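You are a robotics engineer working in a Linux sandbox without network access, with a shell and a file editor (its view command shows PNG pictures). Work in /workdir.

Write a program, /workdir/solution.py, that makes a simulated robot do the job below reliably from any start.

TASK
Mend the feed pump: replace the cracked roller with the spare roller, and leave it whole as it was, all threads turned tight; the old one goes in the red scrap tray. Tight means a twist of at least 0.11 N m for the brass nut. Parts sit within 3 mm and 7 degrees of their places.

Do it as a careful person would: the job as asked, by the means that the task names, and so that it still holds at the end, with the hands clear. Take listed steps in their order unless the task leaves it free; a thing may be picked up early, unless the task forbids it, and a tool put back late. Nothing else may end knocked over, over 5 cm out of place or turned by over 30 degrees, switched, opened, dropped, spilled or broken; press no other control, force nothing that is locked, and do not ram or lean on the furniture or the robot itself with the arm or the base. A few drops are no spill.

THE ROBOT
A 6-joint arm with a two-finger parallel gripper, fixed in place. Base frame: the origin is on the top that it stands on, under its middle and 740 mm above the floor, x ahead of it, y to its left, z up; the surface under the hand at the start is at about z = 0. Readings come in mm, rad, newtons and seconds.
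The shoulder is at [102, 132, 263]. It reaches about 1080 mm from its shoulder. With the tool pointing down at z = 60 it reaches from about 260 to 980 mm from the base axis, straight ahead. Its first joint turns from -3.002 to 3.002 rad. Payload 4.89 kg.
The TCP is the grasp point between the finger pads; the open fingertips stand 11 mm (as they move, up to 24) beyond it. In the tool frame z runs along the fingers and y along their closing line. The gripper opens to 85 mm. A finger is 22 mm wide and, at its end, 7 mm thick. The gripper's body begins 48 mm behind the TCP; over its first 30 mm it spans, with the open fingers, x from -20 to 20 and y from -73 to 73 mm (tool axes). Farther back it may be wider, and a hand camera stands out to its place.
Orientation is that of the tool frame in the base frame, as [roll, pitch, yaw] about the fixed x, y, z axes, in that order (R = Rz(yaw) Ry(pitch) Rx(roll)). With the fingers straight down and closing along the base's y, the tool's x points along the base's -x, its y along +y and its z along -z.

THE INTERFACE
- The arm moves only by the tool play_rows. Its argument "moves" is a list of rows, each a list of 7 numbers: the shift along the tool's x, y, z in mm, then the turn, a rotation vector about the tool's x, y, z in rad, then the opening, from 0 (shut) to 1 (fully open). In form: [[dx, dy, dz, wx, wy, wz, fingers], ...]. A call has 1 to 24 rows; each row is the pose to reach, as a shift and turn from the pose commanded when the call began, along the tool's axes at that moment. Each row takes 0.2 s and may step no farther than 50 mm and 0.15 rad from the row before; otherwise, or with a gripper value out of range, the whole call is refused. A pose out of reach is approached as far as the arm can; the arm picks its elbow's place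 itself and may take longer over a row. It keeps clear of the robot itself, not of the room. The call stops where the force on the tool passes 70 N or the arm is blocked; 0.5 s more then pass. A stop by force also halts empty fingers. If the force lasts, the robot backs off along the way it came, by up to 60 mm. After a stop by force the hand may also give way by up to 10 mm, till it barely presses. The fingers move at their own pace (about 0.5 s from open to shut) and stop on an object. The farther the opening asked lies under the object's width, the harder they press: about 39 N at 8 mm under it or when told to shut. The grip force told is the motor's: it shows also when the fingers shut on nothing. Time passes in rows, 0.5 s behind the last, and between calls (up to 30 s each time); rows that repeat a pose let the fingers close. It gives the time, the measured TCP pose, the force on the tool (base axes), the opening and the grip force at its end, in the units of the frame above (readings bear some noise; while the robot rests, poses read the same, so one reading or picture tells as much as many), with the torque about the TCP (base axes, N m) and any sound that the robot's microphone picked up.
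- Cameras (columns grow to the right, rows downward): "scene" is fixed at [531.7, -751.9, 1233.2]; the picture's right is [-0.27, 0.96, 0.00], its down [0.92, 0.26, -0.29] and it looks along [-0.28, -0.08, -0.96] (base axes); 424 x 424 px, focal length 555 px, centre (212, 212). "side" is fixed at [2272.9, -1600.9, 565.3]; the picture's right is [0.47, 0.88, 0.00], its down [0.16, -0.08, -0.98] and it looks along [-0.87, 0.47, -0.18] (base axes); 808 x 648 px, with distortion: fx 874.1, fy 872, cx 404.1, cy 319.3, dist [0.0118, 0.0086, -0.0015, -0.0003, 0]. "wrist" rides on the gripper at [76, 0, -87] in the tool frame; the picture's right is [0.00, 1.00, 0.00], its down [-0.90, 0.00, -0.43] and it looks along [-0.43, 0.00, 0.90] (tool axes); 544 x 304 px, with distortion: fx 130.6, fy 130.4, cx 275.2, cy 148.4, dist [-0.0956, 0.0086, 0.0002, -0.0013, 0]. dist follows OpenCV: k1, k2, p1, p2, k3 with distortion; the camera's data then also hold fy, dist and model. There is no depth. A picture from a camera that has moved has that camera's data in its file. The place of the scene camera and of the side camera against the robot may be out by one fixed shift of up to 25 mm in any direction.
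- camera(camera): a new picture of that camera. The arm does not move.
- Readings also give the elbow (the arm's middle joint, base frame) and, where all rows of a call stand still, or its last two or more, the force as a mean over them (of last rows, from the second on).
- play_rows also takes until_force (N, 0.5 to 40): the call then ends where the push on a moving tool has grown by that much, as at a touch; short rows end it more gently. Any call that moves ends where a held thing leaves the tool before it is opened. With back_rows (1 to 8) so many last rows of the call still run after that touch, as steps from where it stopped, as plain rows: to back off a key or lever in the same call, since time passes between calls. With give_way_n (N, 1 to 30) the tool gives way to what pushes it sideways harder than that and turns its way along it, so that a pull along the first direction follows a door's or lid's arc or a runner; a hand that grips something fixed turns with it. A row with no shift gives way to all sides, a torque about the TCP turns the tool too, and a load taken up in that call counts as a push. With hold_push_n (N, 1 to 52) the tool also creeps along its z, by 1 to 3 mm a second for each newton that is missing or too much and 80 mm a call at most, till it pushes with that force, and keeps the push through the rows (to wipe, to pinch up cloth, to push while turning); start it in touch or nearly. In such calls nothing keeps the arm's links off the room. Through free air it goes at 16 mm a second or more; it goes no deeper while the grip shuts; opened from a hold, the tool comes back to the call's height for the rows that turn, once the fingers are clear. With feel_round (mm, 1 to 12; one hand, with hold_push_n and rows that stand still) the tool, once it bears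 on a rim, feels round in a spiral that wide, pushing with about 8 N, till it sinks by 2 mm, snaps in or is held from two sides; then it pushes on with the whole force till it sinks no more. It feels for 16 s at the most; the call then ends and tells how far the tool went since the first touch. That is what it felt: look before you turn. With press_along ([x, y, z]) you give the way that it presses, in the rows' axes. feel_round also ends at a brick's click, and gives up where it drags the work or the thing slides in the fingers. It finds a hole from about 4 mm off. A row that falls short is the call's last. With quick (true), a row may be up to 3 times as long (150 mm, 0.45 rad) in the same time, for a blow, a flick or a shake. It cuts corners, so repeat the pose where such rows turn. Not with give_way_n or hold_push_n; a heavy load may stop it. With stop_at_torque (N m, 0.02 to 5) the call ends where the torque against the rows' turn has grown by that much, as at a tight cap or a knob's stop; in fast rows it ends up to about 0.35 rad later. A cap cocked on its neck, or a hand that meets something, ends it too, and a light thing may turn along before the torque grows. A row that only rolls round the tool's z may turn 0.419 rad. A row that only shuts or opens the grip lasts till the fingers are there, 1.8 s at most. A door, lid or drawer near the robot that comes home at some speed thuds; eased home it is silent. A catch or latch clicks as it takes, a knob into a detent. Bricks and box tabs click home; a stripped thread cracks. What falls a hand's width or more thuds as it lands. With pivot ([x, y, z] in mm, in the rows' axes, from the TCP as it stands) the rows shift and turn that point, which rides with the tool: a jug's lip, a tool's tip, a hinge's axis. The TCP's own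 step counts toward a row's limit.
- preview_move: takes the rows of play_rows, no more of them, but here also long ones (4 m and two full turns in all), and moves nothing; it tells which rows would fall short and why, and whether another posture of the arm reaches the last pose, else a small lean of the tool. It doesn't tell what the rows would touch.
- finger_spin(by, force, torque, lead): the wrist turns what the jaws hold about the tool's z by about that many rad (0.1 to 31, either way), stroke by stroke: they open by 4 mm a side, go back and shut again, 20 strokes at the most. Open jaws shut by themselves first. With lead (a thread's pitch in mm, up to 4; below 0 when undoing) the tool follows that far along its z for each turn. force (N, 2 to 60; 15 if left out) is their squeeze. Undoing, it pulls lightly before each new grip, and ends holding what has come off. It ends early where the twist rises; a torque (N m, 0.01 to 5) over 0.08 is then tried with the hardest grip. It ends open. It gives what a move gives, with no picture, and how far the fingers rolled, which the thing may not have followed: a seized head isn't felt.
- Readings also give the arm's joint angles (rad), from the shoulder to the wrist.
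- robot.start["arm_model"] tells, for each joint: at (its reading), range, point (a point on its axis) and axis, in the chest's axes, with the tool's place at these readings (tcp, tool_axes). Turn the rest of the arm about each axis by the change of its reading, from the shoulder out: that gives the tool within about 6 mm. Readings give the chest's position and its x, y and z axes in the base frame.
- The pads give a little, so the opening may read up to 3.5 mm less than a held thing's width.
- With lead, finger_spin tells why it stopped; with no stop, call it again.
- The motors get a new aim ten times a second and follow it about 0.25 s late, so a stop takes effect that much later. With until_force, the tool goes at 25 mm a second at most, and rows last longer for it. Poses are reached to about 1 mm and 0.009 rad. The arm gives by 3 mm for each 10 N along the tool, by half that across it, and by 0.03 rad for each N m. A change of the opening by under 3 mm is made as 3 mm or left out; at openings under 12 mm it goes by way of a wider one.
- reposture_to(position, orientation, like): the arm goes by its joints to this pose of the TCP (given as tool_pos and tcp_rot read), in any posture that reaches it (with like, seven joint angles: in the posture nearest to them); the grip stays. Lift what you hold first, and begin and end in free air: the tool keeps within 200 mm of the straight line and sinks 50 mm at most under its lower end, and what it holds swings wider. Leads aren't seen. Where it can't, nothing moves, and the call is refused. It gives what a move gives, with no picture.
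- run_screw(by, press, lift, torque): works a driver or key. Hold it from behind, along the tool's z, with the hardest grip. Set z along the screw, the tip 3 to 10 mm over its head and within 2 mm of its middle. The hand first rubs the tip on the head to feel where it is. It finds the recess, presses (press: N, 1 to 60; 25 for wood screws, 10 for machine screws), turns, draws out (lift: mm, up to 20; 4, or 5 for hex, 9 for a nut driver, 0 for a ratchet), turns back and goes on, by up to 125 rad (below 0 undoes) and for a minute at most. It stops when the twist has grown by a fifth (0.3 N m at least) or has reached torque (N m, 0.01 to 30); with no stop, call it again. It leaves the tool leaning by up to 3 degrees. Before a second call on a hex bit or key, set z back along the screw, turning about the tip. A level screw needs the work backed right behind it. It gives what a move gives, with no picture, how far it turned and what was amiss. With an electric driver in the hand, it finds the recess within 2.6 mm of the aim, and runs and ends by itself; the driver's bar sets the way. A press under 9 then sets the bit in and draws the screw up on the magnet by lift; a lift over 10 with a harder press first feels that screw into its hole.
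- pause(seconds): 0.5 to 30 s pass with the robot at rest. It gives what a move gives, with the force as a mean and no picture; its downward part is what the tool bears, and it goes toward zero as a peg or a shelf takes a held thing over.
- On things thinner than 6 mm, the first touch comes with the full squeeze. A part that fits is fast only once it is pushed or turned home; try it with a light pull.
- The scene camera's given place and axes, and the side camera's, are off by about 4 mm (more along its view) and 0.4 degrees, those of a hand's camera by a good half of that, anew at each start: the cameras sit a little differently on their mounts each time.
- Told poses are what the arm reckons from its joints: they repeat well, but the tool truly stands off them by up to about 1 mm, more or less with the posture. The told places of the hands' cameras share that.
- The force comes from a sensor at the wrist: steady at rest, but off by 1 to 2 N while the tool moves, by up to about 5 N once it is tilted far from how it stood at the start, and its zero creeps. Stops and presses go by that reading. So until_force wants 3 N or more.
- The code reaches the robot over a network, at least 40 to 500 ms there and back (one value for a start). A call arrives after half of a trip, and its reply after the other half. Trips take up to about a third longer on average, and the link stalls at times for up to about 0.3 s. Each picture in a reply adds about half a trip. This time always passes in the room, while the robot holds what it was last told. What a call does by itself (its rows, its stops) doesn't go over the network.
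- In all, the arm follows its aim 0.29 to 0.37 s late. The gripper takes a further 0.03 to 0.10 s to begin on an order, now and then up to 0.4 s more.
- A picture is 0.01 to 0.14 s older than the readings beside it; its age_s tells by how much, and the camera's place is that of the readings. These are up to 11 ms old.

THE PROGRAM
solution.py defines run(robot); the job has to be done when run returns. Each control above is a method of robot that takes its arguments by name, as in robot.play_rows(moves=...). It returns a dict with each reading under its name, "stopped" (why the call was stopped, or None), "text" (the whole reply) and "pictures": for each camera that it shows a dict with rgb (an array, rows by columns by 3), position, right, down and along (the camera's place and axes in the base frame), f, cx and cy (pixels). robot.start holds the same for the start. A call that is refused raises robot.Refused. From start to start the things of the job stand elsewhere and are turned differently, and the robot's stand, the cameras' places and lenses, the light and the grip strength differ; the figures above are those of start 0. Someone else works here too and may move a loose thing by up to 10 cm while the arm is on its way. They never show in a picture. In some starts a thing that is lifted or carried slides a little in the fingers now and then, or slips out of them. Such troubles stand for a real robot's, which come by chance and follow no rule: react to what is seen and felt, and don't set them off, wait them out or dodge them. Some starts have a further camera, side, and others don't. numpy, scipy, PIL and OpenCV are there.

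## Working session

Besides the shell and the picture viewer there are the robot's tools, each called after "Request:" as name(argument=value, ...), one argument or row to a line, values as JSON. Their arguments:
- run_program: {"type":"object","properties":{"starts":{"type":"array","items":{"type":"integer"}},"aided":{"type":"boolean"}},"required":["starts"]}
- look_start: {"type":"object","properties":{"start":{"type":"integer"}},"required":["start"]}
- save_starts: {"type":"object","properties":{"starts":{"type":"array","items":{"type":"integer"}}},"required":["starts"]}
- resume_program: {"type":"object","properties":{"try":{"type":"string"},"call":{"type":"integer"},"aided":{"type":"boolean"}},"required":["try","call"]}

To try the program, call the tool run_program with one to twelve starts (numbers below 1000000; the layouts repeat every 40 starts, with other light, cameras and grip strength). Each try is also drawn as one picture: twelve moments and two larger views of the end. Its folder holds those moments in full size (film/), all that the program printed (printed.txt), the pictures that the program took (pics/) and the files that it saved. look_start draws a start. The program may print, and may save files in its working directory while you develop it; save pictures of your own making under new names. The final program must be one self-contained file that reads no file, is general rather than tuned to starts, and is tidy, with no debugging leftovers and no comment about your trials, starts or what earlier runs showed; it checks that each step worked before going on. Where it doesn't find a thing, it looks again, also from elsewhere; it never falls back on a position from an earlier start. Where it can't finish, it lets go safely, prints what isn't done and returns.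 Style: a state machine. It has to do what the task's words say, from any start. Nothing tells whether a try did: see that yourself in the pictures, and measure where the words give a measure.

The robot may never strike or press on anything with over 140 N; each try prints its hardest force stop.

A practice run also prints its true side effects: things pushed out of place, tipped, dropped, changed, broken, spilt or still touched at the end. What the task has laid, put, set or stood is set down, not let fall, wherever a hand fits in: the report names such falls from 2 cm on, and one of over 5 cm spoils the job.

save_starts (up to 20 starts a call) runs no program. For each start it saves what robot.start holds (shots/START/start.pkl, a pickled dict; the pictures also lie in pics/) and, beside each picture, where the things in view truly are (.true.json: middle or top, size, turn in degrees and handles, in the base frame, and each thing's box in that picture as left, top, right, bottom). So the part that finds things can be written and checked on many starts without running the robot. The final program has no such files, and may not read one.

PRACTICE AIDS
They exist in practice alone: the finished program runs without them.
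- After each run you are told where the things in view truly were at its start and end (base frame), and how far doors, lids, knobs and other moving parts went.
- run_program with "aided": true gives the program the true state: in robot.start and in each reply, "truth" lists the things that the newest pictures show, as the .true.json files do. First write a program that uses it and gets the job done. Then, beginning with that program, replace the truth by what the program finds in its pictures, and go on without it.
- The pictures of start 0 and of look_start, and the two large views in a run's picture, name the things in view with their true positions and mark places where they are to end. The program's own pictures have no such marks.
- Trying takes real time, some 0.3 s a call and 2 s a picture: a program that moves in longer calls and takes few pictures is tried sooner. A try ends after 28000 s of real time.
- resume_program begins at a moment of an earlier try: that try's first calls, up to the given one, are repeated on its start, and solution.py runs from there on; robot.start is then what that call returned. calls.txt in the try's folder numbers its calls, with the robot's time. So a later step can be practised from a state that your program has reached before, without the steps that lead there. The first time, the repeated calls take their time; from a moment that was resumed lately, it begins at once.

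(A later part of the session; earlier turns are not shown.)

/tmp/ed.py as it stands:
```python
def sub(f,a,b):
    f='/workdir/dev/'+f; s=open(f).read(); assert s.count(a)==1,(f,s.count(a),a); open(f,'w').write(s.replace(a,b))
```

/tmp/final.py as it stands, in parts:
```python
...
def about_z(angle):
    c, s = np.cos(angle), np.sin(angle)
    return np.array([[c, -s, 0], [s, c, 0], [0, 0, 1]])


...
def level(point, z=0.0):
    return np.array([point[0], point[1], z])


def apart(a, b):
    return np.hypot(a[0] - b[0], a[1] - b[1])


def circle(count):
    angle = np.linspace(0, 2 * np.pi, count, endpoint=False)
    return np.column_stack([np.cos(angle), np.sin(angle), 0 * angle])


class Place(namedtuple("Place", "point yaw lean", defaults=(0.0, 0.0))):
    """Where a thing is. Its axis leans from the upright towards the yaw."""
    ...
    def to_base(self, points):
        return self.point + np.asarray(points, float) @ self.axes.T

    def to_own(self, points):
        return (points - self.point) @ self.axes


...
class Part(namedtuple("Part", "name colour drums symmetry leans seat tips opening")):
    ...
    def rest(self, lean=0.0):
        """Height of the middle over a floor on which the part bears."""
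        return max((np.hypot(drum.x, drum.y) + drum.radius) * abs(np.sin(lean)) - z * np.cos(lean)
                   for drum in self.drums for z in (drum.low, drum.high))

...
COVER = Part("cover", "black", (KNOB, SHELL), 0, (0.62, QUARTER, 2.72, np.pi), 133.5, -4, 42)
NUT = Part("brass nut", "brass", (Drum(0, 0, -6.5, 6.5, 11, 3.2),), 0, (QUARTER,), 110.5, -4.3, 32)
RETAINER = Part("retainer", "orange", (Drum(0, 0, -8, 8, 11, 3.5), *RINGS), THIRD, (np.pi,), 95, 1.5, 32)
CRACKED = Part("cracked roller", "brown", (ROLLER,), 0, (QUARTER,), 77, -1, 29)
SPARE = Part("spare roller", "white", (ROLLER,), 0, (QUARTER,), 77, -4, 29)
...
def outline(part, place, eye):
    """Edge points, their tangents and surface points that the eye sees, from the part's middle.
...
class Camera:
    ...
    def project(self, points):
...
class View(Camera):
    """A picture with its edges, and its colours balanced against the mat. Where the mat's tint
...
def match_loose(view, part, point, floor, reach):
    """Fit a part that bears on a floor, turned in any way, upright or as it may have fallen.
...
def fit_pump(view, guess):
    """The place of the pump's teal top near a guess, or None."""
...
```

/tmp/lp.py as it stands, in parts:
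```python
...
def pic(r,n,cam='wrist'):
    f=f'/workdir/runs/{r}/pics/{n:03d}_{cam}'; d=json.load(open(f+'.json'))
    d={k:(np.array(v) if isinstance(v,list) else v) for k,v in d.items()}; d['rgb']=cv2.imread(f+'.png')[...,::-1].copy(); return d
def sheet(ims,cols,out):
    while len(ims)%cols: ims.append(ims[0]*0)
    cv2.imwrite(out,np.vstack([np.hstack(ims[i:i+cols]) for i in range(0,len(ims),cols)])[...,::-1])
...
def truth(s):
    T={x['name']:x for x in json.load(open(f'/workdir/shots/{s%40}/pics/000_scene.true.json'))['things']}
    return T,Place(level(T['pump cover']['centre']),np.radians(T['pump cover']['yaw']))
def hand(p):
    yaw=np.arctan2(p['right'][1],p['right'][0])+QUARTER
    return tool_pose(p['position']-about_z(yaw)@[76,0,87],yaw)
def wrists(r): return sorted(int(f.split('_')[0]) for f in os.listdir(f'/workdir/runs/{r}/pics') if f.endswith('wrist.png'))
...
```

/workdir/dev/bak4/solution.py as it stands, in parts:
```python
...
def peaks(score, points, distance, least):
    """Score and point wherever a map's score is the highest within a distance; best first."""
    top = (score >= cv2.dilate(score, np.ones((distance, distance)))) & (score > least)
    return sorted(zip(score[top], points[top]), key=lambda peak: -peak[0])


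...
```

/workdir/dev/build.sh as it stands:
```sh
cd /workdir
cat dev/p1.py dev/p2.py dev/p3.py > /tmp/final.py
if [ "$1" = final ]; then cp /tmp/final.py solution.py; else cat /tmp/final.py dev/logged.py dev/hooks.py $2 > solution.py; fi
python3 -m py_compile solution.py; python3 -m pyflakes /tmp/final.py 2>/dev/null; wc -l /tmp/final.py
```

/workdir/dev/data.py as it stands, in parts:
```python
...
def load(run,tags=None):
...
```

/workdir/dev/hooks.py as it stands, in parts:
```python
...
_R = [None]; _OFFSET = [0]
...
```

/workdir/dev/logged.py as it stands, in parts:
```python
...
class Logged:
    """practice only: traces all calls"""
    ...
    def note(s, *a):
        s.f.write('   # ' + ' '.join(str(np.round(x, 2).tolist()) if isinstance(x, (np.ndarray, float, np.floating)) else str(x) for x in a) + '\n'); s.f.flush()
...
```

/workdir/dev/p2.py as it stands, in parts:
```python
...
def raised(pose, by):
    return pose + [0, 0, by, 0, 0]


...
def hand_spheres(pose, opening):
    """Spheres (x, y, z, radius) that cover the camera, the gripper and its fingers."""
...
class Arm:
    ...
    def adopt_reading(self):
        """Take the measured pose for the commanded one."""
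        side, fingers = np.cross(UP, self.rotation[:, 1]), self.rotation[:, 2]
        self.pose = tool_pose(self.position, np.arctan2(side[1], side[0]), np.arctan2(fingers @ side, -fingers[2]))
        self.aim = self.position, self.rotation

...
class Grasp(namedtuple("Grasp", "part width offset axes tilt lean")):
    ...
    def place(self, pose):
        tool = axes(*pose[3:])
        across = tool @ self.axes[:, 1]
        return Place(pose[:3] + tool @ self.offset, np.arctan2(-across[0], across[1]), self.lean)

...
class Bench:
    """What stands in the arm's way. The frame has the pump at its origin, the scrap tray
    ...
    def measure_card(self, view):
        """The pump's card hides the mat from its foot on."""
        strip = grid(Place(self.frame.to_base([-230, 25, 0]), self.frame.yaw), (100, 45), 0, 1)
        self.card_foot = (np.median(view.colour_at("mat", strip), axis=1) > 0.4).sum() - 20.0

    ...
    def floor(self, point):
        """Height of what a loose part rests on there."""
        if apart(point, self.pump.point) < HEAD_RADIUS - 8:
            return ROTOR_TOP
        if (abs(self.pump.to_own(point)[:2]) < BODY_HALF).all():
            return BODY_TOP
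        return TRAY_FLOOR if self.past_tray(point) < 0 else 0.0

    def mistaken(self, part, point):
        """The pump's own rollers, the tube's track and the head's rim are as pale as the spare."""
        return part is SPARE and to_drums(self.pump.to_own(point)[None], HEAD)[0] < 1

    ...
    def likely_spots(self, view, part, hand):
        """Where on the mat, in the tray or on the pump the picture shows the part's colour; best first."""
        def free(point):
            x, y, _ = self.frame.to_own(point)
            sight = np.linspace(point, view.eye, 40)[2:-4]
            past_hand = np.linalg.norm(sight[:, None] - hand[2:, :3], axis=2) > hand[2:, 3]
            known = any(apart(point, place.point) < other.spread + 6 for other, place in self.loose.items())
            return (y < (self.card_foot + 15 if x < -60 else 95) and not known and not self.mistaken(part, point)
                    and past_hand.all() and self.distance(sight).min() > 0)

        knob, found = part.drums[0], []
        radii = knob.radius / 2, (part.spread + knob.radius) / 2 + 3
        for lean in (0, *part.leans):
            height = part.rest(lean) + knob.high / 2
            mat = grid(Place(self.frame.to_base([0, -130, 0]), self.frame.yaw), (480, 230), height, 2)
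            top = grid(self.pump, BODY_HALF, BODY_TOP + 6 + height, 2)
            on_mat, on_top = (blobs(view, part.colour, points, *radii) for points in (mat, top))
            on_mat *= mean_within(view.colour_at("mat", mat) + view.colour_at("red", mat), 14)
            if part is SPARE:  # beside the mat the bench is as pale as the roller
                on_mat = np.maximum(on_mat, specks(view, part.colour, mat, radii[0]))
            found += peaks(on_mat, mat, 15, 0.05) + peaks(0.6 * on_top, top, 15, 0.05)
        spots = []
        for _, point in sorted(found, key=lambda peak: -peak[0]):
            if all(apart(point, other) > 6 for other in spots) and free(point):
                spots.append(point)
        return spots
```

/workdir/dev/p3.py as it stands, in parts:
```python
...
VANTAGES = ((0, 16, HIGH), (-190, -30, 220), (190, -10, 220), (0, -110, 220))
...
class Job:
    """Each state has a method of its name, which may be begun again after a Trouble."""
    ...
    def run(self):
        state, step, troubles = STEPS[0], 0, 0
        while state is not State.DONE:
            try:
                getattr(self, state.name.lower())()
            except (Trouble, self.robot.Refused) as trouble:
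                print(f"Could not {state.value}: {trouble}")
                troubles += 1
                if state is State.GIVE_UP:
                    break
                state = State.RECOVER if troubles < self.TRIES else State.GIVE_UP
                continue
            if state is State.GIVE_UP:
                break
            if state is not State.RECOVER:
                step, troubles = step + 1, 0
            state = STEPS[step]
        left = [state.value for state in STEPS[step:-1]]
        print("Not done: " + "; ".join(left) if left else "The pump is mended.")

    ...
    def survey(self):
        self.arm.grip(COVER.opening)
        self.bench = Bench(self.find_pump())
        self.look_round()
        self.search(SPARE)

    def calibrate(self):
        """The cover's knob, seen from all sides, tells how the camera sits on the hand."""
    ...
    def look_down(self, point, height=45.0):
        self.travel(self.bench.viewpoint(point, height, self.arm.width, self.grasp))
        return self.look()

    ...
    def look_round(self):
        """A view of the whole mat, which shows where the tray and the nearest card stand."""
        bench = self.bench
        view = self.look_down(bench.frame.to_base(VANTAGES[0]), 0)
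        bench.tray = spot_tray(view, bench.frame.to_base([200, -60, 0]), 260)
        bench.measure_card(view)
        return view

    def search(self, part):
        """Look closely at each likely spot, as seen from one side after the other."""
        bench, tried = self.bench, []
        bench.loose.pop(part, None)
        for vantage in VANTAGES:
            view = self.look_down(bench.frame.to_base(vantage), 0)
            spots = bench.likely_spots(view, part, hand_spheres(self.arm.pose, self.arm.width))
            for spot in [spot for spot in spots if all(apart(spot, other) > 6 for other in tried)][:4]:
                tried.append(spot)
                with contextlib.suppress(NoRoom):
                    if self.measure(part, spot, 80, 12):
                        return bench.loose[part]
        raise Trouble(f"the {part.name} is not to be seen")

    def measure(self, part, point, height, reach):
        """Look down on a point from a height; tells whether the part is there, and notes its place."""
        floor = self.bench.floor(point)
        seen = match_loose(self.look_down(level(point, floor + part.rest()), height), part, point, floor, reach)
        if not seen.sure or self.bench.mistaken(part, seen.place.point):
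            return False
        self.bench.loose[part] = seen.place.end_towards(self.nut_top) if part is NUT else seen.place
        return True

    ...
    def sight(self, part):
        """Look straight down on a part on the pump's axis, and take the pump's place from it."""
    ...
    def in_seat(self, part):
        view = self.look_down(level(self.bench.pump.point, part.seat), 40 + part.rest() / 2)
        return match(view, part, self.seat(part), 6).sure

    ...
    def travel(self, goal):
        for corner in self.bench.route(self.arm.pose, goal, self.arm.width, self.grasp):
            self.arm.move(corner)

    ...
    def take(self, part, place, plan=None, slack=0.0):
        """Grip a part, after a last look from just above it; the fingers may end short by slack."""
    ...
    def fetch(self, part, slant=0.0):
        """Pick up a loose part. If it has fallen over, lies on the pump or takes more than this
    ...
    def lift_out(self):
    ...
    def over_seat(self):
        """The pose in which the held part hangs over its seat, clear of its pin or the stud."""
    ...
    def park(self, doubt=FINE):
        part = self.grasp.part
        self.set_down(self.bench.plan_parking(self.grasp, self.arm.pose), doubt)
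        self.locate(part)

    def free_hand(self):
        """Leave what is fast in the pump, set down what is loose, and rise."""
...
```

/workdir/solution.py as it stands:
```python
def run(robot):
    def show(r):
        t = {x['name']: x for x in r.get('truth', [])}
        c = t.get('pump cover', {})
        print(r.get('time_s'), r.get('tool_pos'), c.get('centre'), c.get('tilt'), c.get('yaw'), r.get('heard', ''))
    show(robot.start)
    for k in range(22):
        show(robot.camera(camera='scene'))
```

Request:
resume_program(
  try="036_start4013",
  call=39,
  aided=true,
)

```text
start 4013: the program ran to its end; ended at 75 s after 22 calls; force stops 0; side effects: fp cover on the floor; picture: runs/037_start4013/film.png
truly, at the start (base frame, mm): spare roller middle [95.0, -887.0, 10.0], turned -31.0 degrees; pump roller middle [185.0, -749.0, 77.0], turned 0.0 degrees; pump roller middle [145.0, -749.0, 77.0], turned 0.0 degrees; roller retainer middle [165.0, -766.0, 95.0], turned 0.0 degrees; brass nut middle [165.0, -760.0, 110.0], turned 0.0 degrees; pump cover middle [165.0, -760.0, 98.0], turned 0.0 degrees; cracked roller middle [165.0, -783.0, 77.0], turned 0.0 degrees; red scrap tray inside top [435.0, -765.0, 4.0], turned 0.0 degrees; air sparger middle [26.0, -415.0, 71.0], turned 180.0 degrees; harvest tube middle [3.0, -366.0, 63.0], turned -180.0 degrees; acidity probe middle [-21.0, -414.0, 61.0], turned 180.0 degrees; fermenter leaflet middle [330.0, -564.0, 133.0], turned 180.0 degrees; oxygen probe middle [-69.0, -414.0, 61.0], turned 180.0 degrees; stirrer shaft middle [-45.0, -366.0, 72.0], turned -180.0 degrees; pump leaflet middle [-134.0, -595.0, 133.0], turned -4.0 degrees; temperature probe middle [-117.0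, -414.0, 61.0], turned 180.0 degrees
truly, at the end (base frame, mm): spare roller middle [95.0, -887.0, 10.0], turned -31.0 degrees; pump roller middle [185.0, -748.0, 77.0], turned 0.0 degrees; pump roller middle [145.0, -748.0, 77.0], turned 0.0 degrees; roller retainer middle [165.0, -766.0, 95.0], turned 0.0 degrees; brass nut middle [165.0, -760.0, 110.0], turned 0.0 degrees; pump cover middle [123.0, -768.0, -697.0], turned -139.0 degrees; cracked roller middle [165.0, -783.0, 77.0], turned 0.0 degrees; red scrap tray inside top [435.0, -765.0, 4.0], turned 0.0 degrees; feed pump middle [165.0, -766.0, 57.0], turned 0.0 degrees; pump leaflet middle [-134.0, -593.0, 133.0], turned -4.0 degrees; air sparger middle [26.0, -415.0, 71.0], turned 180.0 degrees; fermenter leaflet middle [330.0, -564.0, 133.0], turned 180.0 degrees; acidity probe middle [-21.0, -414.0, 61.0], turned 180.0 degrees; oxygen probe middle [-69.0, -414.0, 61.0], turned 180.0 degrees; temperature probe middle [-117.0, -414.0, 61.0], turned 180.0 degrees; harvest tube middle [3.0, -366.0, 63.0], turned -180.0 degrees
65.4 [36.8, -775.2, 230.7] [-145.0, -815.0, 55.0] 102 90.0 
None None [-158.0, -863.0, 53.0] 91 97.0 
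None None [-151.0, -932.0, 51.0] 90 -82.0 
None None [-142.0, -998.0, 51.0] 90 -82.0 
None None [-133.0, -1059.0, 51.0] 90 98.0 
None None [-127.0, -1117.0, 50.0] 89 98.0 
None None [-128.0, -1191.0, -466.0] 70 -94.0 
None None [-45.0, -1064.0, -659.0] 128 59.0 
None None [-7.0, -890.0, -676.0] 33 -100.0 
None None [114.0, -796.0, -682.0] 121 2.0 
None None [106.0, -715.0, -689.0] 141 -45.0 
None None [145.0, -759.0, -695.0] 154 -96.0 
None None [111.0, -738.0, -696.0] 156 -123.0 
None None [117.0, -765.0, -697.0] 156 -135.0 
None None [123.0, -768.0, -697.0] 156 -138.0 
None None [123.0, -768.0, -697.0] 156 -139.0 
None None [123.0, -768.0, -697.0] 156 -139.0 
None None [123.0, -768.0, -697.0] 156 -139.0 
None None [123.0, -768.0, -697.0] 156 -139.0 
None None [123.0, -768.0, -697.0] 156 -139.0 
None None [123.0, -768.0, -697.0] 156 -139.0 
None None [123.0, -768.0, -697.0] 156 -139.0 
None None [123.0, -768.0, -697.0] 156 -139.0
```

```bash
cd /workdir; sh dev/build.sh final; cat > /tmp/a.py <<'EOF'
exec(open('/tmp/lp.py').read())
r='036_start4016'; T,F=truth(4016)
c=np.array([844,-215,78.5])
tint=View(pic(r,301)).mat_tint
b=Bench(F); b.tray=F.to_base([270,-5,0]); b.measure_card(View(pic(r,301),mat_tint=tint)); b.fitted={NUT,RETAINER,SPARE}; b.loose={CRACKED:Place(np.array([779,425,14.]))}
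print(b.card_foot)
for n in [298,301,311,321,332,358]:
    p=pic(r,n); v=View(p,mat_tint=tint)
    sp=b.likely_spots(v,COVER,hand_spheres(hand(p),42))
    print(n,len(sp),[F.to_own(s).round().astype(int).tolist() for s in sp[:9]],'rank',[i for i,s in enumerate(sp) if apart(s,c)<14])
ims=[]
for n in [334,346,366]:
    p=pic(r,n); v=View(p,mat_tint=tint)
    for name,pt,fl in (('eye',level(v.eye,0),None),):
        fl=b.floor(pt); pt=level(pt,fl+COVER.rest())
        s=match_loose(v,COVER,pt,fl,12); print(n,fl,F.to_own(s.place.point),s.place.lean,s.edge,s.colour,s.sure)
        im=cv2.resize(p['rgb'],None,fx=4,fy=4,interpolation=cv2.INTER_CUBIC)
        for u in v.project(s.place.point+outline(COVER,s.place,v.eye)[0]): cv2.circle(im,tuple(int(x) for x in (u+.5)*4),1,(255,0,255),-1)
        u=((v.project(s.place.point[None])[0]+.5)*4).astype(int); ims.append(im[max(u[1]-180,0):max(u[1]-180,0)+360,u[0]-180:u[0]+180])
sheet(ims,3,'/tmp/a.png')
EOF
python3 /tmp/a.py
```

```text
1415 /tmp/final.py
66.0
298 14 [[-25, -22, 71], [-39, -22, 77], [-65, -4, 77], [-53, -2, 71], [-404, -102, 11], [-390, -90, 54], [-380, -84, 82], [-372, -78, 97], [-480, 46, 54]] rank [5, 6, 7]
301 38 [[-27, -14, 71], [-1, 24, 71], [-29, 60, 157], [15, -10, 71], [7, 60, 157], [-7, 28, 142], [-19, 60, 142], [-414, -86, 17], [-420, -90, 11]] rank [12]
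311 39 [[-19, -10, 77], [-47, -18, 114], [-426, -94, 17], [-398, -88, 54], [47, 50, 157], [-376, -82, 82], [-65, 60, 114], [-364, -78, 97], [65, 60, 142]] rank [5]
321 37 [[59, 60, 157], [51, 60, 142], [17, -8, 71], [23, -16, 77], [35, 60, 114], [15, 60, 157], [-51, 60, 71], [-43, 60, 77], [-224, 48, 97]] rank []
332 47 [[-21, -14, 71], [19, -8, 71], [-19, -28, 142], [17, -20, 114], [-17, -34, 157], [17, -30, 142], [-268, -292, 54], [-252, -268, 82], [64, -336, 17]] rank []
358 47 [[-19, -12, 77], [-47, -18, 114], [-426, -96, 17], [-432, -98, 11], [-398, -88, 54], [-65, 60, 142], [-376, -82, 82], [65, 60, 142], [-364, -80, 97]] rank [6]
334 67.0 [-19.32 -18.2  145.5 ] 0.0 0.22007414678467122 0.0 False
346 67.0 [-20.31 -16.12 145.5 ] 0.0 0.21417260656592568 0.0 False
366 0.0 [-419.26  -56.73   92.94] 0.62 0.10588270137772765 0.2442186 False
```

View /tmp/a.png

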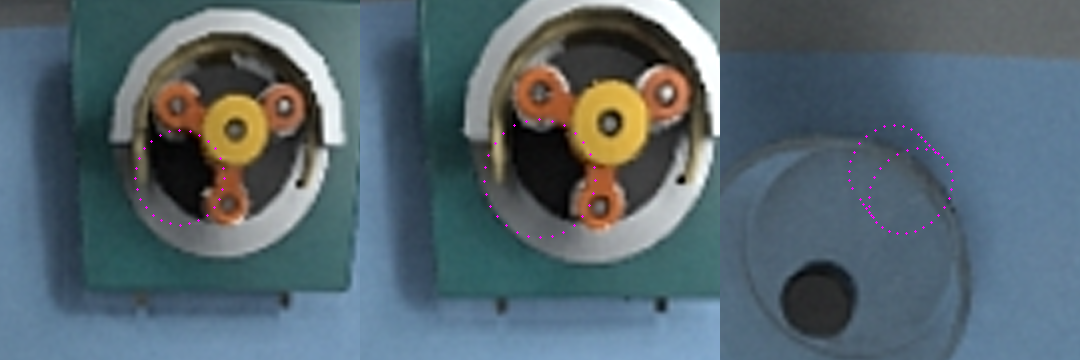

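```bash
cd /workdir; ls dev; ls runs/*/shots.jsonl | wc -l; sed -n 1,200p dev/sim.py
```

```text
bak1
bak2
bak3
bak4
build.sh
cam.py
col.py
d.py
data.py
drop.py
dropcover.py
e1.py
e2.py
e3.py
e4.py
e5.py
e6.py
ev.py
hooks.py
k.py
lib.py
logged.py
m.py
mkresume.py
mont.py
motion.py
p1.py
p2.py
p3.py
pv.py
r.py
sim.py
slips.py
t.py
v1.py
v2.py
v3.py
vision.py
xcover.py
118
"""offline: the Job with a kinematic arm and perfect sight.  sim.py first last [moved-probability] [seed]"""
import sys,time,json,io,contextlib,traceback
exec(open('/tmp/final.py').read())
np.set_printoptions(suppress=True,linewidth=200,precision=2)
FOOT={4:20,10:41,1:43,29:53,38:54}
import os
LYING=os.environ.get('LYING')
class W: pass
def things(s): return {x['name']:x for x in json.load(open(f'/workdir/shots/{s}/pics/000_scene.true.json'))['things']}
def caller(n=2): return sys._getframe(n).f_code.co_name
class FakeRobot:
    class Refused(Exception): pass
class Arm(Arm):
    def __init__(s,robot):
        s.opening=85.; s._w=85.; s.unloaded=0; s.heard=''; s.aim_at(tool_pose(np.array([598.,-29,353]),0.)); s.held=None
    position=property(lambda s:s.pose[:3].copy()); width=property(lambda s:s._w); push=0
    roll=property(lambda s:heading(s.pose)+np.pi-s.pose[3])
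    def adopt_reading(s): pass
    def follow(s,poses,**o):
        W.rows+=len(poses)+3
        for p in poses:
            s.aim_at(p); J=W.job; B=J.bench
            if s.held:
                q=s.held.place(p).point; d=apart(q,W.at[s.held.part].point); W.at[s.held.part]=s.held.place(p)
                if q[2]-s.held.part.rest()>60: W.high[s.held.part.name[:3]]=round(W.high.get(s.held.part.name[:3],0)+d)
            if not B: continue
            a,over=arm_spheres(p); f=sys._getframe(1); names=[]
            while f and f.f_code.co_name!='run': names.append(f.f_code.co_name); f=f.f_back
            tag=('/'.join(n for n in names[::-1] if n not in('move','travel'))[-50:],B.frame.to_own(p[:3]).round().astype(int).tolist(),round(float(wrap(p[3]-B.facing)),1),round(float(p[4]),2))
            if a is None or over>8: W.far=tag; continue
            keep=B.loose; B.loose={}
            g=(B.distance(a[:,:3])-41).min()
            if g<W.arm[0]: W.arm=(round(g),tag)
            h=hand_spheres(p,s._w)
            B.loose={k:v for k,v in W.at.items() if apart(v.point,W.F.point)>40 and apart(v.point,p)>(40 if k is not COVER else 90)}
            if apart(p,W.F.point)>45:
                g=(B.distance(h[:,:3])-h[:,3]).min()
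                if g<W.hand[0]: W.hand=(round(g),tag)
            B.loose=keep
    def align(s,goal): s.follow(line(s.pose,raised(goal,8),30)+[goal])
    def lower(s,goal,force,step=2.):
        who=caller()
        goal=raised(goal,{'set_down':sys._getframe(1).f_locals.get('doubt'),'insert':4+0.6*force+8*(force==6 and who=='insert' and W.job.grasp.place(goal).lean==0 and W.at[NUT].lean==0 and (axes(*goal[3:])@W.job.grasp.axes)[2,2]>0 and not W.flip)}.get(who,0))
        s.follow(line(s.pose,goal,8)); return who!='take'
    def drag(s,by,f): s.dragged=True
    def press(s,f): s.heard+='snap'
    def tug(s): return caller()!='unscrew'
    def grip(s,o):
        s.opening=o; s._w=o; s.held=None; W.rows+=5
        if not o:
            part=sys._getframe(1).f_locals.get('part',NUT); s._w=getattr(sys._getframe(1).f_locals.get('grasp'),'width',22)
            s.held=sys._getframe(1).f_locals.get('grasp') or W.job.grasp; s.dragged=False
        elif caller()=='set_down':
            g=sys._getframe(1).f_locals['grasp']; part=g.part; ax=(axes(*s.pose[3:])@g.axes)[:,2]; lean=np.arccos(np.clip(ax[2],-1,1)); q=W.at[part]
            if part is NUT: lean=0 if lean<1.04 else np.pi if lean>np.pi-1.04 else QUARTER; W.flip=False
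            elif part in (SPARE,CRACKED): lean=QUARTER*(min(lean,np.pi-lean)>0.66)
            elif part is COVER: lean=0 if lean<0.8 else QUARTER if lean<1.95 else np.pi
            else: lean=0 if lean<1.1 or s.dragged else np.pi
            W.at[part]=Place(level(q.point,W.job.bench.floor(q.point)+part.rest(lean)),np.arctan2(ax[1],ax[0]) if lean==QUARTER else q.yaw,lean)
            W.parks.append((part.name[:3],*W.F.to_own(W.at[part].point)[:2].round().astype(int).tolist(),*(['L'] if lean else [])))
        return s._w
    def roll_to(s,roll,pitch=0,**o): s.follow(line(s.pose,s.pose-[0,0,0,roll-s.roll,0],10)); return True
    def tighten(s,t): s.held=None; s.aim_at(raised(s.pose,-6)); return True
class FakeView:
    def __init__(s): s.picture=None
    def project(s,p): return p
    def colour_at(s,c,p): return np.eye(3)[W.pin][:,None]
Job.look=lambda s,c=None:FakeView()
def find_pump(s): s.look_from_high(W.F.point); return W.F
Job.find_pump=find_pump
def match(view,part,guess,reach,swing=0,ways=None):
    if part.name=='rotor': return Sighting(part,guess,.5,1)
    t=W.at[part]
    if t.lean<0.01: t=t._replace(lean=0.0)
    if not part.symmetry and not t.lean: t=t._replace(yaw=guess.yaw)
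    elif part.symmetry: t=t._replace(yaw=guess.yaw+wrap(t.yaw-guess.yaw,part.symmetry))
    return Sighting(part,t,.5,1) if apart(t.point,guess.point)<reach+2 else Sighting(part,guess,0,0)
def match_loose(view,part,point,floor,reach): return match(view,part,Place(point),reach)
solve_mount=lambda s,h:(NO_CORRECTION,0)
spot_tray=lambda *a:W.F.to_base([270,-5,0]); fit_pump=lambda *a:W.F
def measure_card(s,v): s.card_foot=W.foot
Bench.measure_card=measure_card
Bench.likely_spots=lambda s,v,part,h:[W.at[part].point]
_fetch=Job.fetch
def fetch(s,part,**k):
    if part not in W.moved and W.rng.random()<W.p:
        for _ in range(200):
            if LYING:
                q=W.F.to_base([W.rng.normal(-50,130) if part is not COVER else W.rng.normal(-230,80),W.rng.normal(-40,90) if part is not COVER else W.rng.normal(-10,50),0]); lean=W.rng.choice(part.leans) if W.rng.random()<.7 else 0.
            else: q=W.at[part].point+about_z(W.rng.uniform(0,7))@[W.rng.uniform(50,100),0,0]; lean=0.
            pl=Place(level(q,part.rest(lean)),W.rng.uniform(0,6.28),lean); ok=True
            for fx,fy,r,top in part.footprint(pl):
                f=np.array([fx,fy,0]); x,y,_=W.F.to_own(f); r+=3 if LYING else 12
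                ok&=bool(-320<y<(W.foot if x<-60 else 95)-r+(15 if LYING and part is COVER else 0) and (abs(x)>65+r or not -76-r<y<60+r) and apart(f,W.F.to_base([270,-5,0]))>60+r and all(apart(f,v.point)>r+k.spread for k,v in W.at.items() if k is not part))
            if ok:
                x,y,_=W.F.to_own(q); W.at[part]=pl; W.parks.append(('MOVED',part.name[:3],int(x),int(y),*([round(lean,1),round(wrap(pl.yaw-W.F.yaw),1)] if lean else []))); break
    if part is NUT and part not in W.moved and os.environ.get('FLIP'): W.flip=True
    W.moved.add(part); _fetch(s,part,**k)
Job.fetch=fetch
_pg=Bench.plan_grasp
def pg(s,part,place):
    r=_pg(s,part,place)
    if r[1][4] or abs(wrap(r[1][3]-s.facing))>0.6: W.parks.append((f'G{part.name[:3]}',round(wrap(r[1][3]-s.facing),1),round(r[1][4],2)))
    return r
Bench.plan_grasp=pg
_best=Bench.best
def best(s,o,room):
    try: return _best(s,o,room)
    except Trouble:
        W.fail.append(caller()+'<'+caller(3)+'<'+caller(4)); W.dbg.append(dict(sys._getframe(1).f_locals)); raise
Bench.best=best
def sim(s,p=0,seed=0):
    T=things(s); c=level(T['pump cover']['centre']); yaw=np.radians(T['pump cover']['yaw'])
    W.F=Place(c,yaw); W.foot=FOOT.get(s,62); W.rng=np.random.default_rng(s+100*seed); W.p=p; W.moved=set(); W.pin=s%3
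    W.at={k:Place(level(c,k.seat),yaw) for k in (COVER,NUT,RETAINER)}
    W.at[CRACKED]=Place(W.F.to_base(PINS[W.pin]+77*UP),yaw); W.at[SPARE]=Place(np.array(T['spare roller']['centre'],float))
    W.arm=W.hand=(99,); W.far=None; W.parks=[]; W.fail=[]; W.dbg=[]; W.rows=0; W.high={}; W.flip=False
    W.job=Job(FakeRobot()); out=io.StringIO(); t0=time.time()
    with contextlib.redirect_stdout(out): W.job.run()
    W.t=time.time()-t0; W.out=out.getvalue().strip().split('\n')
    return W.out[-1].startswith('The pump')
if __name__=='__main__':
    a=sys.argv; p=float(a[2]) if len(a)>2 else 0; verbose=len(a)>4
    for seed in eval(a[3]) if len(a)>3 else [0]:
      for s in eval(a[1]):
        ok=sim(s,p,seed)
        bad=not ok or len(W.out)>1 or W.arm[0]<6 or W.hand[0]<2 or W.far
        if bad or verbose:
            print(f'{s}/{seed}','ok' if ok else 'FAIL',W.fail[:2] or '',f'{W.t:.0f}s',' '.join(','.join(map(str,x)) for x in W.parks[max([0]+[i for i,x in enumerate(W.parks) if x[0]=='MOVED' and not verbose]):][:(99 if verbose else 7)]),'ARM',*(W.arm if W.arm[0]<6 else W.arm[:1]),'HAND',*(W.hand if W.hand[0]<3 else W.hand[:1]),('FAR',W.far) if W.far else '',W.out[0][:70] if len(W.out)>1 and not W.fail else '',flush=True)
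```

```bash
cd /workdir; cat > /tmp/e2.py <<'EOF'
exec(open('/tmp/ed.py').read())
sub('p2.py', '''            found += peaks(on_mat, mat, 15, 0.05) + peaks(0.6 * on_top, top, 15, 0.05)
''', '''            found += peaks(on_mat, mat, 15, 0.05)
            if part is not COVER or not lean:
                found += peaks((0.3 if part is COVER else 0.6) * on_top, top, 15, 0.05)
''')
sub('p2.py', '''            if all(apart(point, other) > 6 for other in spots) and free(point):''',
 '''            if all(apart(*view.project(np.array([point, other]))) > 4 for other in spots) and free(point):''')
sub('p3.py', '''        bench.loose.pop(part, None)
        for vantage in VANTAGES:
            view = self.look_down(bench.frame.to_base(vantage), 0)
            spots = bench.likely_spots(view, part, hand_spheres(self.arm.pose, self.arm.width))
''', '''        for vantage in VANTAGES:
            spots = self.likely_spots(self.look_down(bench.frame.to_base(vantage), 0), part)
''')
sub('p3.py', '''    def measure(self, part, point, height, reach):
        """Look down on a point from a height; tells whether the part is there, and notes its place."""
        floor = self.bench.floor(point)
        seen = match_loose(self.look_down(level(point, floor + part.rest()), height), part, point, floor, reach)
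        if not seen.sure or self.bench.mistaken(part, seen.place.point):
''', '''    def likely_spots(self, view, part):
        self.bench.loose.pop(part, None)
        return self.bench.likely_spots(view, part, hand_spheres(self.arm.pose, self.arm.width))

    def measure(self, part, point, height, reach, scope=130.0):
        """Look down on a point from a height; tells whether the part is found. If it shows aside
        of the point, within scope, it is looked at again from right above."""
        view = self.look_down(level(point, self.bench.floor(point) + part.rest()), height)
        if self.recognise(view, part, point, reach):
            return True
        aside = [spot for spot in self.likely_spots(view, part) if apart(spot, point) < scope]
        return any(self.recognise(view, part, spot, 12)
                   and self.measure(part, self.bench.loose[part].point, height, reach, 0) for spot in aside[:3])

    def recognise(self, view, part, point, reach):
        """Tells whether the picture shows the loose part near a point, and notes its place."""
        seen = match_loose(view, part, point, self.bench.floor(point), reach)
        if not seen.sure or self.bench.mistaken(part, seen.place.point):
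''')
EOF
python3 /tmp/e2.py; sh dev/build.sh final; awk 'length>120' solution.py
cat > /tmp/a.py <<'EOF'
exec(open('/tmp/lp.py').read())
import time
r='036_start4016'; T,F=truth(4016)
c=np.array([844,-215,78.5])
tint=View(pic(r,301)).mat_tint
b=Bench(F); b.tray=F.to_base([270,-5,0]); b.measure_card(View(pic(r,301),mat_tint=tint)); b.fitted={NUT,RETAINER,SPARE}; b.loose={CRACKED:Place(np.array([779,425,14.]))}
for n in [298,301,311,321,332,358,366]:
    p=pic(r,n); v=View(p,mat_tint=tint); t=time.time()
    sp=b.likely_spots(v,COVER,hand_spheres(hand(p),42)); t=time.time()-t
    print(n,len(sp),f'{t:.1f}s',[F.to_own(s).round().astype(int).tolist() for s in sp[:5]],'rank',[i for i,s in enumerate(sp) if apart(*v.project(np.array([s,c])))<6])
    if n in (298,366):
        for s in sp[:3]:
            m=match_loose(v,COVER,s,b.floor(s),12); print('    ',F.to_own(m.place.point),m.place.lean,round(m.edge,2),round(m.colour,2),m.sure)
EOF
python3 /tmp/a.py; head -c 600 $(ls runs/*/shots.jsonl | tail -1)
```

```text
1428 /tmp/final.py
298 6 0.3s [[-404, -102, 11], [-380, -84, 82], [-480, 46, 54], [-468, -170, 11], [-36, -78, 17]] rank [0, 1]
     [-371.68  -78.56   92.94] 0.62 0.32 1.0 True
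     [-371.8   -78.81   92.94] 0.62 0.3 1.0 True
     [-480.82   45.84   50.  ] 1.5707963267948966 0.16 0.34 False
301 18 0.3s [[-414, -86, 17], [-402, -88, 54], [-376, -360, 17], [-460, -264, 11], [-374, -336, 11]] rank [1]
311 19 0.4s [[-426, -94, 17], [-462, -254, 11], [-480, 74, 54], [65, 60, 142], [-65, 60, 142]] rank [0]
321 14 0.3s [[51, 60, 142], [-224, 48, 97], [-390, 68, 11], [-354, 68, 17], [252, -278, 54]] rank [9]
332 19 0.3s [[-19, -28, 142], [-268, -292, 54], [-252, -268, 82], [64, -336, 17], [-118, 32, 82]] rank [5]
358 20 0.3s [[-426, -96, 17], [-462, -244, 11], [-65, 60, 142], [-480, 74, 54], [65, 60, 142]] rank [0]
366 12 0.3s [[-362, -98, 17], [-262, -90, 17], [-470, -106, 11], [-462, -90, 82], [-222, 6, 54]] rank [0]
     [-382.31  -82.35   78.5 ] 0.0 0.39 1.0 True
     [-313.33  -79.02   92.94] 0.62 0.49 1.0 True
     [-467.66  -95.51   92.94] 0.62 0.15 0.46 False
{"n": 346, "tag": "recover", "cam": "wrist", "truth": [{"name": "spare roller", "centre": [733.0, -185.0, 77.0], "size": [18.0, 18.0, 20.0], "yaw": -61.0, "tilt": 180, "foot_top_z": [67.0, 87.0]}, {"name": "pump roller", "centre": [698.0, -205.0, 77.0], "size": [18.0, 18.0, 20.0], "yaw": 90.0, "tilt": 0, "foot_top_z": [67.0, 87.0]}, {"name": "roller retainer", "centre": [779.0, -13.0, 8.0], "size": [55.0, 49.0, 16.0], "yaw": -120.0, "tilt": 0, "foot_top_z": [0.0, 16.0]}, {"name": "brass nut", "centre": [990.0, -125.0, 7.0], "size": [22.0, 22.0, 13.0], "yaw": 135.0, "tilt": 180, "foot_top_z": [
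```

```bash
cd /workdir; cat > /tmp/e3.py <<'EOF'
exec(open('/tmp/ed.py').read())
sub('p3.py', '''        self.bench.loose.pop(part, None)
        return self.bench.likely_spots(''', '''        return self.bench.likely_spots(''')
sub('p3.py', '''        if self.recognise(view, part, point, reach):
''', '''        self.bench.loose.pop(part, None)
        if self.recognise(view, part, point, reach):
''')
sub('p3.py', '''self.bench.loose[part].point, height, reach, 0)''', '''self.bench.loose[part].point, height, 12, 0)''')
EOF
python3 /tmp/e3.py; sh dev/build.sh final; nproc
cat > /tmp/rank.py <<'EOF'
exec(open('/tmp/lp.py').read())
import sys,multiprocessing as mp
OLD={}; exec(open('/workdir/dev/bak4/solution.py').read(),OLD)
NAMES={'pump cover':'COVER','brass nut':'NUT','roller retainer':'RETAINER','cracked roller':'CRACKED','spare roller':'SPARE'}
def job(f):
    r=f.split('/')[-2]; s=int(r.split('start')[1]); T,F=truth(s); out=[]
    L=[json.loads(l) for l in open(f)]; L=[l for l in L if l['cam']=='wrist']; ws=wrists(r)[1:]
    if len(ws)!=len(L): return out
    tint=None; foot=None; done=set()
    for l,n in zip(L,ws):
        d=json.load(open(f'/workdir/runs/{r}/pics/{n:03d}_wrist.json')); e=F.to_own(np.array(d['position']))
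        k=[i for i,v in enumerate(VANTAGES) if np.hypot(e[0]-v[0],e[1]-v[1])<8 and abs(e[2]-v[2]-86)<6]
        if not k or not l['truth']: continue
        p=pic(r,n); v=View(p,mat_tint=tint)
        if k[0]==0 and tint is None:
            tint=v.mat_tint; b=Bench(F); b.measure_card(v); foot=b.card_foot
        if tint is None: continue
        for t in l['truth']:
            if t['name'] not in NAMES or 'centre' not in t: continue
            c=np.array(t['centre'],float); o=F.to_own(c); key=(t['name'],k[0],tuple((o/4).round()))
            if np.hypot(o[0],o[1])<30 or c[2]<0 or key in done or np.linalg.norm(c-l['tool_pos'])<70: continue
            done.add(key); ranks=[]
            for G in (OLD,globals()):
                part=G[NAMES[t['name']]]; b=G['Bench'](G['Place'](F.point,F.yaw)); b.tray=F.to_base([270,-5,0]); b.card_foot=foot; b.fitted=set()
                sp=b.likely_spots(G['View'](p,mat_tint=tint),part,hand_spheres(hand(p),l['width']))
                tol=(110 if G is not OLD else 50) if t['name']=='pump cover' else (14 if t['name']!='roller retainer' else 20)
                ranks.append(next((i for i,q in enumerate(sp) if apart(q,c)<tol),99))
            out.append((r,n,t['name'],k[0],o.round().astype(int).tolist(),t.get('tilt'),*ranks))
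    return out
with mp.Pool(int(sys.argv[1])) as P: R=sum(P.map(job,sorted(glob.glob('/workdir/runs/*/shots.jsonl')),1),[])
for name in NAMES:
    x=np.array([r[-2:] for r in R if r[2]==name]).reshape(-1,2); print(name,len(x),'top1',(x==0).sum(0),'top4',(x<4).sum(0))
for r in R:
    if r[-1]>=4 and r[-2]<4 or (r[2]=='pump cover' and r[-1]>=4): print(r)
EOF
time OMP_NUM_THREADS=1 python3 /tmp/rank.py $(nproc)
```

```text
1428 /tmp/final.py
2
pump cover 136 top1 [ 96 122] top4 [121 133]
brass nut 48 top1 [47 47] top4 [47 47]
roller retainer 43 top1 [20 20] top4 [37 37]
cracked roller 40 top1 [35 35] top4 [40 39]
spare roller 140 top1 [134 134] top4 [136 136]
('015_start103', 198, 'cracked roller', 1, [134, -30, 14], 0, 3, 99)
('017_start5', 93, 'pump cover', 0, [-472, 54, 43], 0, 23, 10)
('021_start3', 74, 'pump cover', 1, [-139, -174, 43], 156, 99, 99)
('021_start7', 76, 'pump cover', 0, [-418, 62, 51], 90, 20, 7)
real	2m8.051s
user	4m3.941s
sys	0m3.722s
```

```bash
cd /workdir; cat dev/dropcover.py | head -50; echo ----; for d in runs/*_start*; do n=$(grep -c "left the tool" $d/printed.txt); if [ $n -gt 0 ]; then echo "$(basename $d): $(grep 'left the tool' $d/printed.txt | sed 's/Could not //; s/:.*row/ r/; s/:.*//' | cut -c1-28 | tr '\n' '|') $(tail -1 $d/printed.txt | cut -c1-8)"; fi; done | tail -45; ls runs | wc -l
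```

```text
# forced drops, in the high part of a carry
import pickle as _pickle
_rng = np.random.default_rng()
_D = dict(job=None, count={}, total=0)
P_ROW, PER_PART, ONLY = 0.3, 3, (NUT, RETAINER, CRACKED, SPARE)
Job.TRIES = 7; NEAR, FAR = 8, 999
_init = Job.__init__
def _new_init(self, robot): _init(self, robot); _D['job'] = self
Job.__init__ = _new_init
_follow = Arm.follow
def _dropping(self, poses, **options):
    job = _D['job']; g = job.grasp
    import sys
    names = []; f = sys._getframe(1)
    while f: names.append(f.f_code.co_name); f = f.f_back
    if g is not None and not self.opening and not options and 'travel' in names and 'take' not in names and g.part in ONLY and _D['count'].get(g.part.name, 0) < PER_PART:
        before = self.pose
        for k, p in enumerate(poses[:20]):
            q = g.place(p).point; step = np.linalg.norm((p - before)[:3]); before = p
            if q[2] - g.part.rest() > 50 and NEAR < apart(q, job.seat(g.part).point) < FAR and not g.tilt and _rng.random() < P_ROW * step / 40:
                _D['count'][g.part.name] = _D['count'].get(g.part.name, 0) + 1; origin, tool = self.aim
                ps = (poses + poses[-1:] * 3)[:k + 3]
                rows = [[*map(float, [*(p[:3] - origin) @ tool, *Rotation.from_matrix(tool.T @ axes(*p[3:])).as_rotvec()]), 0.0 if i < k + (k > 0 and _rng.random() < .5) else (self.width + 4) / 85] for i, p in enumerate(ps)]
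                self.reading = self.robot.play_rows(moves=rows); self.adopt_reading()
                self.reading = self.robot.play_rows(moves=[[0] * 7] * 2)
                self.robot.note('DROP', g.part.name.replace(' ', '_'), job.bench.frame.to_own(q).round())
                return 'the held thing left the tool'
    return _follow(self, poses, **options)
Arm.follow = _dropping
P_ROW, PER_PART, ONLY, NEAR, FAR = 0.45, 4, (COVER,), 40, 135
STEPS[:] = [State.SURVEY, State.CALIBRATE] + [State.REMOVE_COVER, State.FIT_COVER] * 3 + [State.WITHDRAW, State.DONE]
----
018_start17: unscrew the brass nut| Not done
018_start18: lift the retainer off|lift the retainer off|lift the retainer off|put the cracked roller in th|put the cracked roller in th|fit the spare roller| Not done
018_start19: unscrew the brass nut|lift the retainer off| Not done
018_start20: lift the retainer off|put the cracked roller in th| Not done
018_start21: unscrew the brass nut|lift the retainer off| Not done
018_start22: unscrew the brass nut|lift the retainer off|lift the retainer off|lift the retainer off|put the cracked roller in th|put the cracked roller in th|fit the spare roller|fit the spare roller| Not done
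018_start23: unscrew the brass nut|lift the retainer off|put the cracked roller in th|fit the spare roller|screw the brass nut on tight|screw the brass nut on tight| The pump
018_start24: unscrew the brass nut|unscrew the brass nut|lift the retainer off|fit the spare roller| Not done
019_start1027: fit the spare roller r 9| The pump
019_start1034: unscrew the brass nut r 8| The pump
021_start0: take the cover off| Not done
021_start10: take the cover off| Not done
021_start11: take the cover off| Not done
021_start2: take the cover off| Not done
021_start3: take the cover off| Not done
021_start6: take the cover off|free the hand and look round|free the hand and look round| Not done
021_start7: take the cover off|free the hand and look round| Not done
021_start9: press the cover home|press the cover home r 2|press the cover home|press the cover home|press the cover home r 1|press the cover home| The pump
022_start0: take the cover off| Not done
022_start10: take the cover off| Not done
022_start11: take the cover off|free the hand and look round|press the cover home|press the cover home|press the cover home| Not done
022_start2: press the cover home| Not done
022_start3: take the cover off|press the cover home|press the cover home|press the cover home| The pump
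022_start6: take the cover off|free the hand and look round|free the hand and look round|free the hand and look round|press the cover home| The pump
022_start7: take the cover off|free the hand and look round|press the cover home|press the cover home| Not done
022_start9: take the cover off|press the cover home|take the cover off|press the cover home|take the cover off r 5| The pump
025_start13: unscrew the brass nut|lift the retainer off|fit the spare roller|fit the spare roller|put the retainer back|put the retainer back r 1|screw the brass nut on tight|press the cover home r 3| The pump
025_start15: unscrew the brass nut|lift the retainer off|fit the spare roller|fit the spare roller| Not done
025_start16: unscrew the brass nut| Not done
025_start18: unscrew the brass nut r 1|lift the retainer off|free the hand and look round|free the hand and look round|put the cracked roller in th|fit the spare roller|screw the brass nut on tight|screw the brass nut on tight| The pump
025_start20: lift the retainer off|lift the retainer off|put the cracked roller in th|screw the brass nut on tight|screw the brass nut on tight| The pump
025_start22: unscrew the brass nut| Not done
025_start24: unscrew the brass nut|lift the retainer off|lift the retainer off|put the cracked roller in th|free the hand and look round| Not done
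025_start26: unscrew the brass nut|lift the retainer off|lift the retainer off|put the cracked roller in th|put the cracked roller in th|screw the brass nut on tight| The pump
029_start2005: lift the retainer off r 7| The pump
029_start2017: press the cover home r 5| The pump
029_start2033: take the cover off r 4| Not done
029_start2038: take the cover off r 10| The pump
030_start2004: take the cover off r 4| The pump
030_start2010: take the cover off r 3|lift the retainer off r 2|press the cover home r 3| The pump
030_start2027: take the cover off r 4| The pump
030_start2070: unscrew the brass nut r 6|put the retainer back r 1| The pump
035_start27: put the cracked roller in th|screw the brass nut on tight| The pump
036_start4006: lift the retainer off r 1| The pump
036_start4013: take the cover off r 4| Not done
177
```

```bash
cd /workdir; cat > dev/xdrop.py <<'EOF'

# experiment: how does a cover that is let go beside the pump end up, by way and speed of the hand?
def run(robot):
    _R[0] = robot = Logged(robot)
    rng = np.random.default_rng()
    job = Job(robot); arm = job.arm
    job.survey(); job.calibrate()
    job.take(COVER, job.sight(COVER)); job.lift_out()
    log = open('drops.txt', 'w')
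    VAR = [(180, 32), (180, 10), (225, 10), (270, 10)]; k0 = rng.integers(4)
    for trial in range(12):
        angle, step = VAR[(k0 + trial) % 4]; s = rng.uniform(35, 125)
        way = about_z(job.bench.frame.yaw + np.radians(angle))[:, 0]
        origin, tool = arm.aim; n = max(int(round(s / step)), 1)
        rows = [[*map(float, (way * step * (i + 1)) @ tool), 0, 0, 0, 0.0 if i < n - 1 else (arm.width + 5) / 85] for i in range(n + (1 if step > 20 else 2))]
        arm.reading = robot.play_rows(moves=rows); stopped = arm.reading['stopped']
        arm.reading = robot.pause(seconds=5); arm.adopt_reading()
        robot.camera(camera='scene'); t = robot.truth['pump cover']
        own = job.bench.frame.to_own(np.array(t['centre'], float)).round().astype(int).tolist()
        log.write(f"{angle} {step} {n * step} {own[0]} {own[1]} {own[2]} {t.get('tilt')} {'S' if stopped else '-'}"); log.flush()
        if own[2] < -50: log.write(' floor\n'); log.flush(); return
        for attempt in range(4):
            try:
                job.free_hand(); job.bench.pump = fit_pump(job.look_round(), job.bench.pump) or job.bench.pump
                if COVER not in job.bench.loose and job.in_seat(COVER):
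                    job.bench.fitted.add(COVER); job.take(COVER, job.sight(COVER)); job.lift_out()
                else:
                    job.fetch(COVER); job.travel(raised(job.over_seat(), 10))
                break
            except Trouble as trouble:
                robot.note('TROUBLE', str(trouble)); log.write(f' [{str(trouble)[:30]}]')
        else:
            log.write(' LOST\n'); log.flush(); return
        log.write(' ok\n'); log.flush()
    job.park()
EOF
sh dev/build.sh dev dev/xdrop.py
```

```text
1428 /tmp/final.py
```

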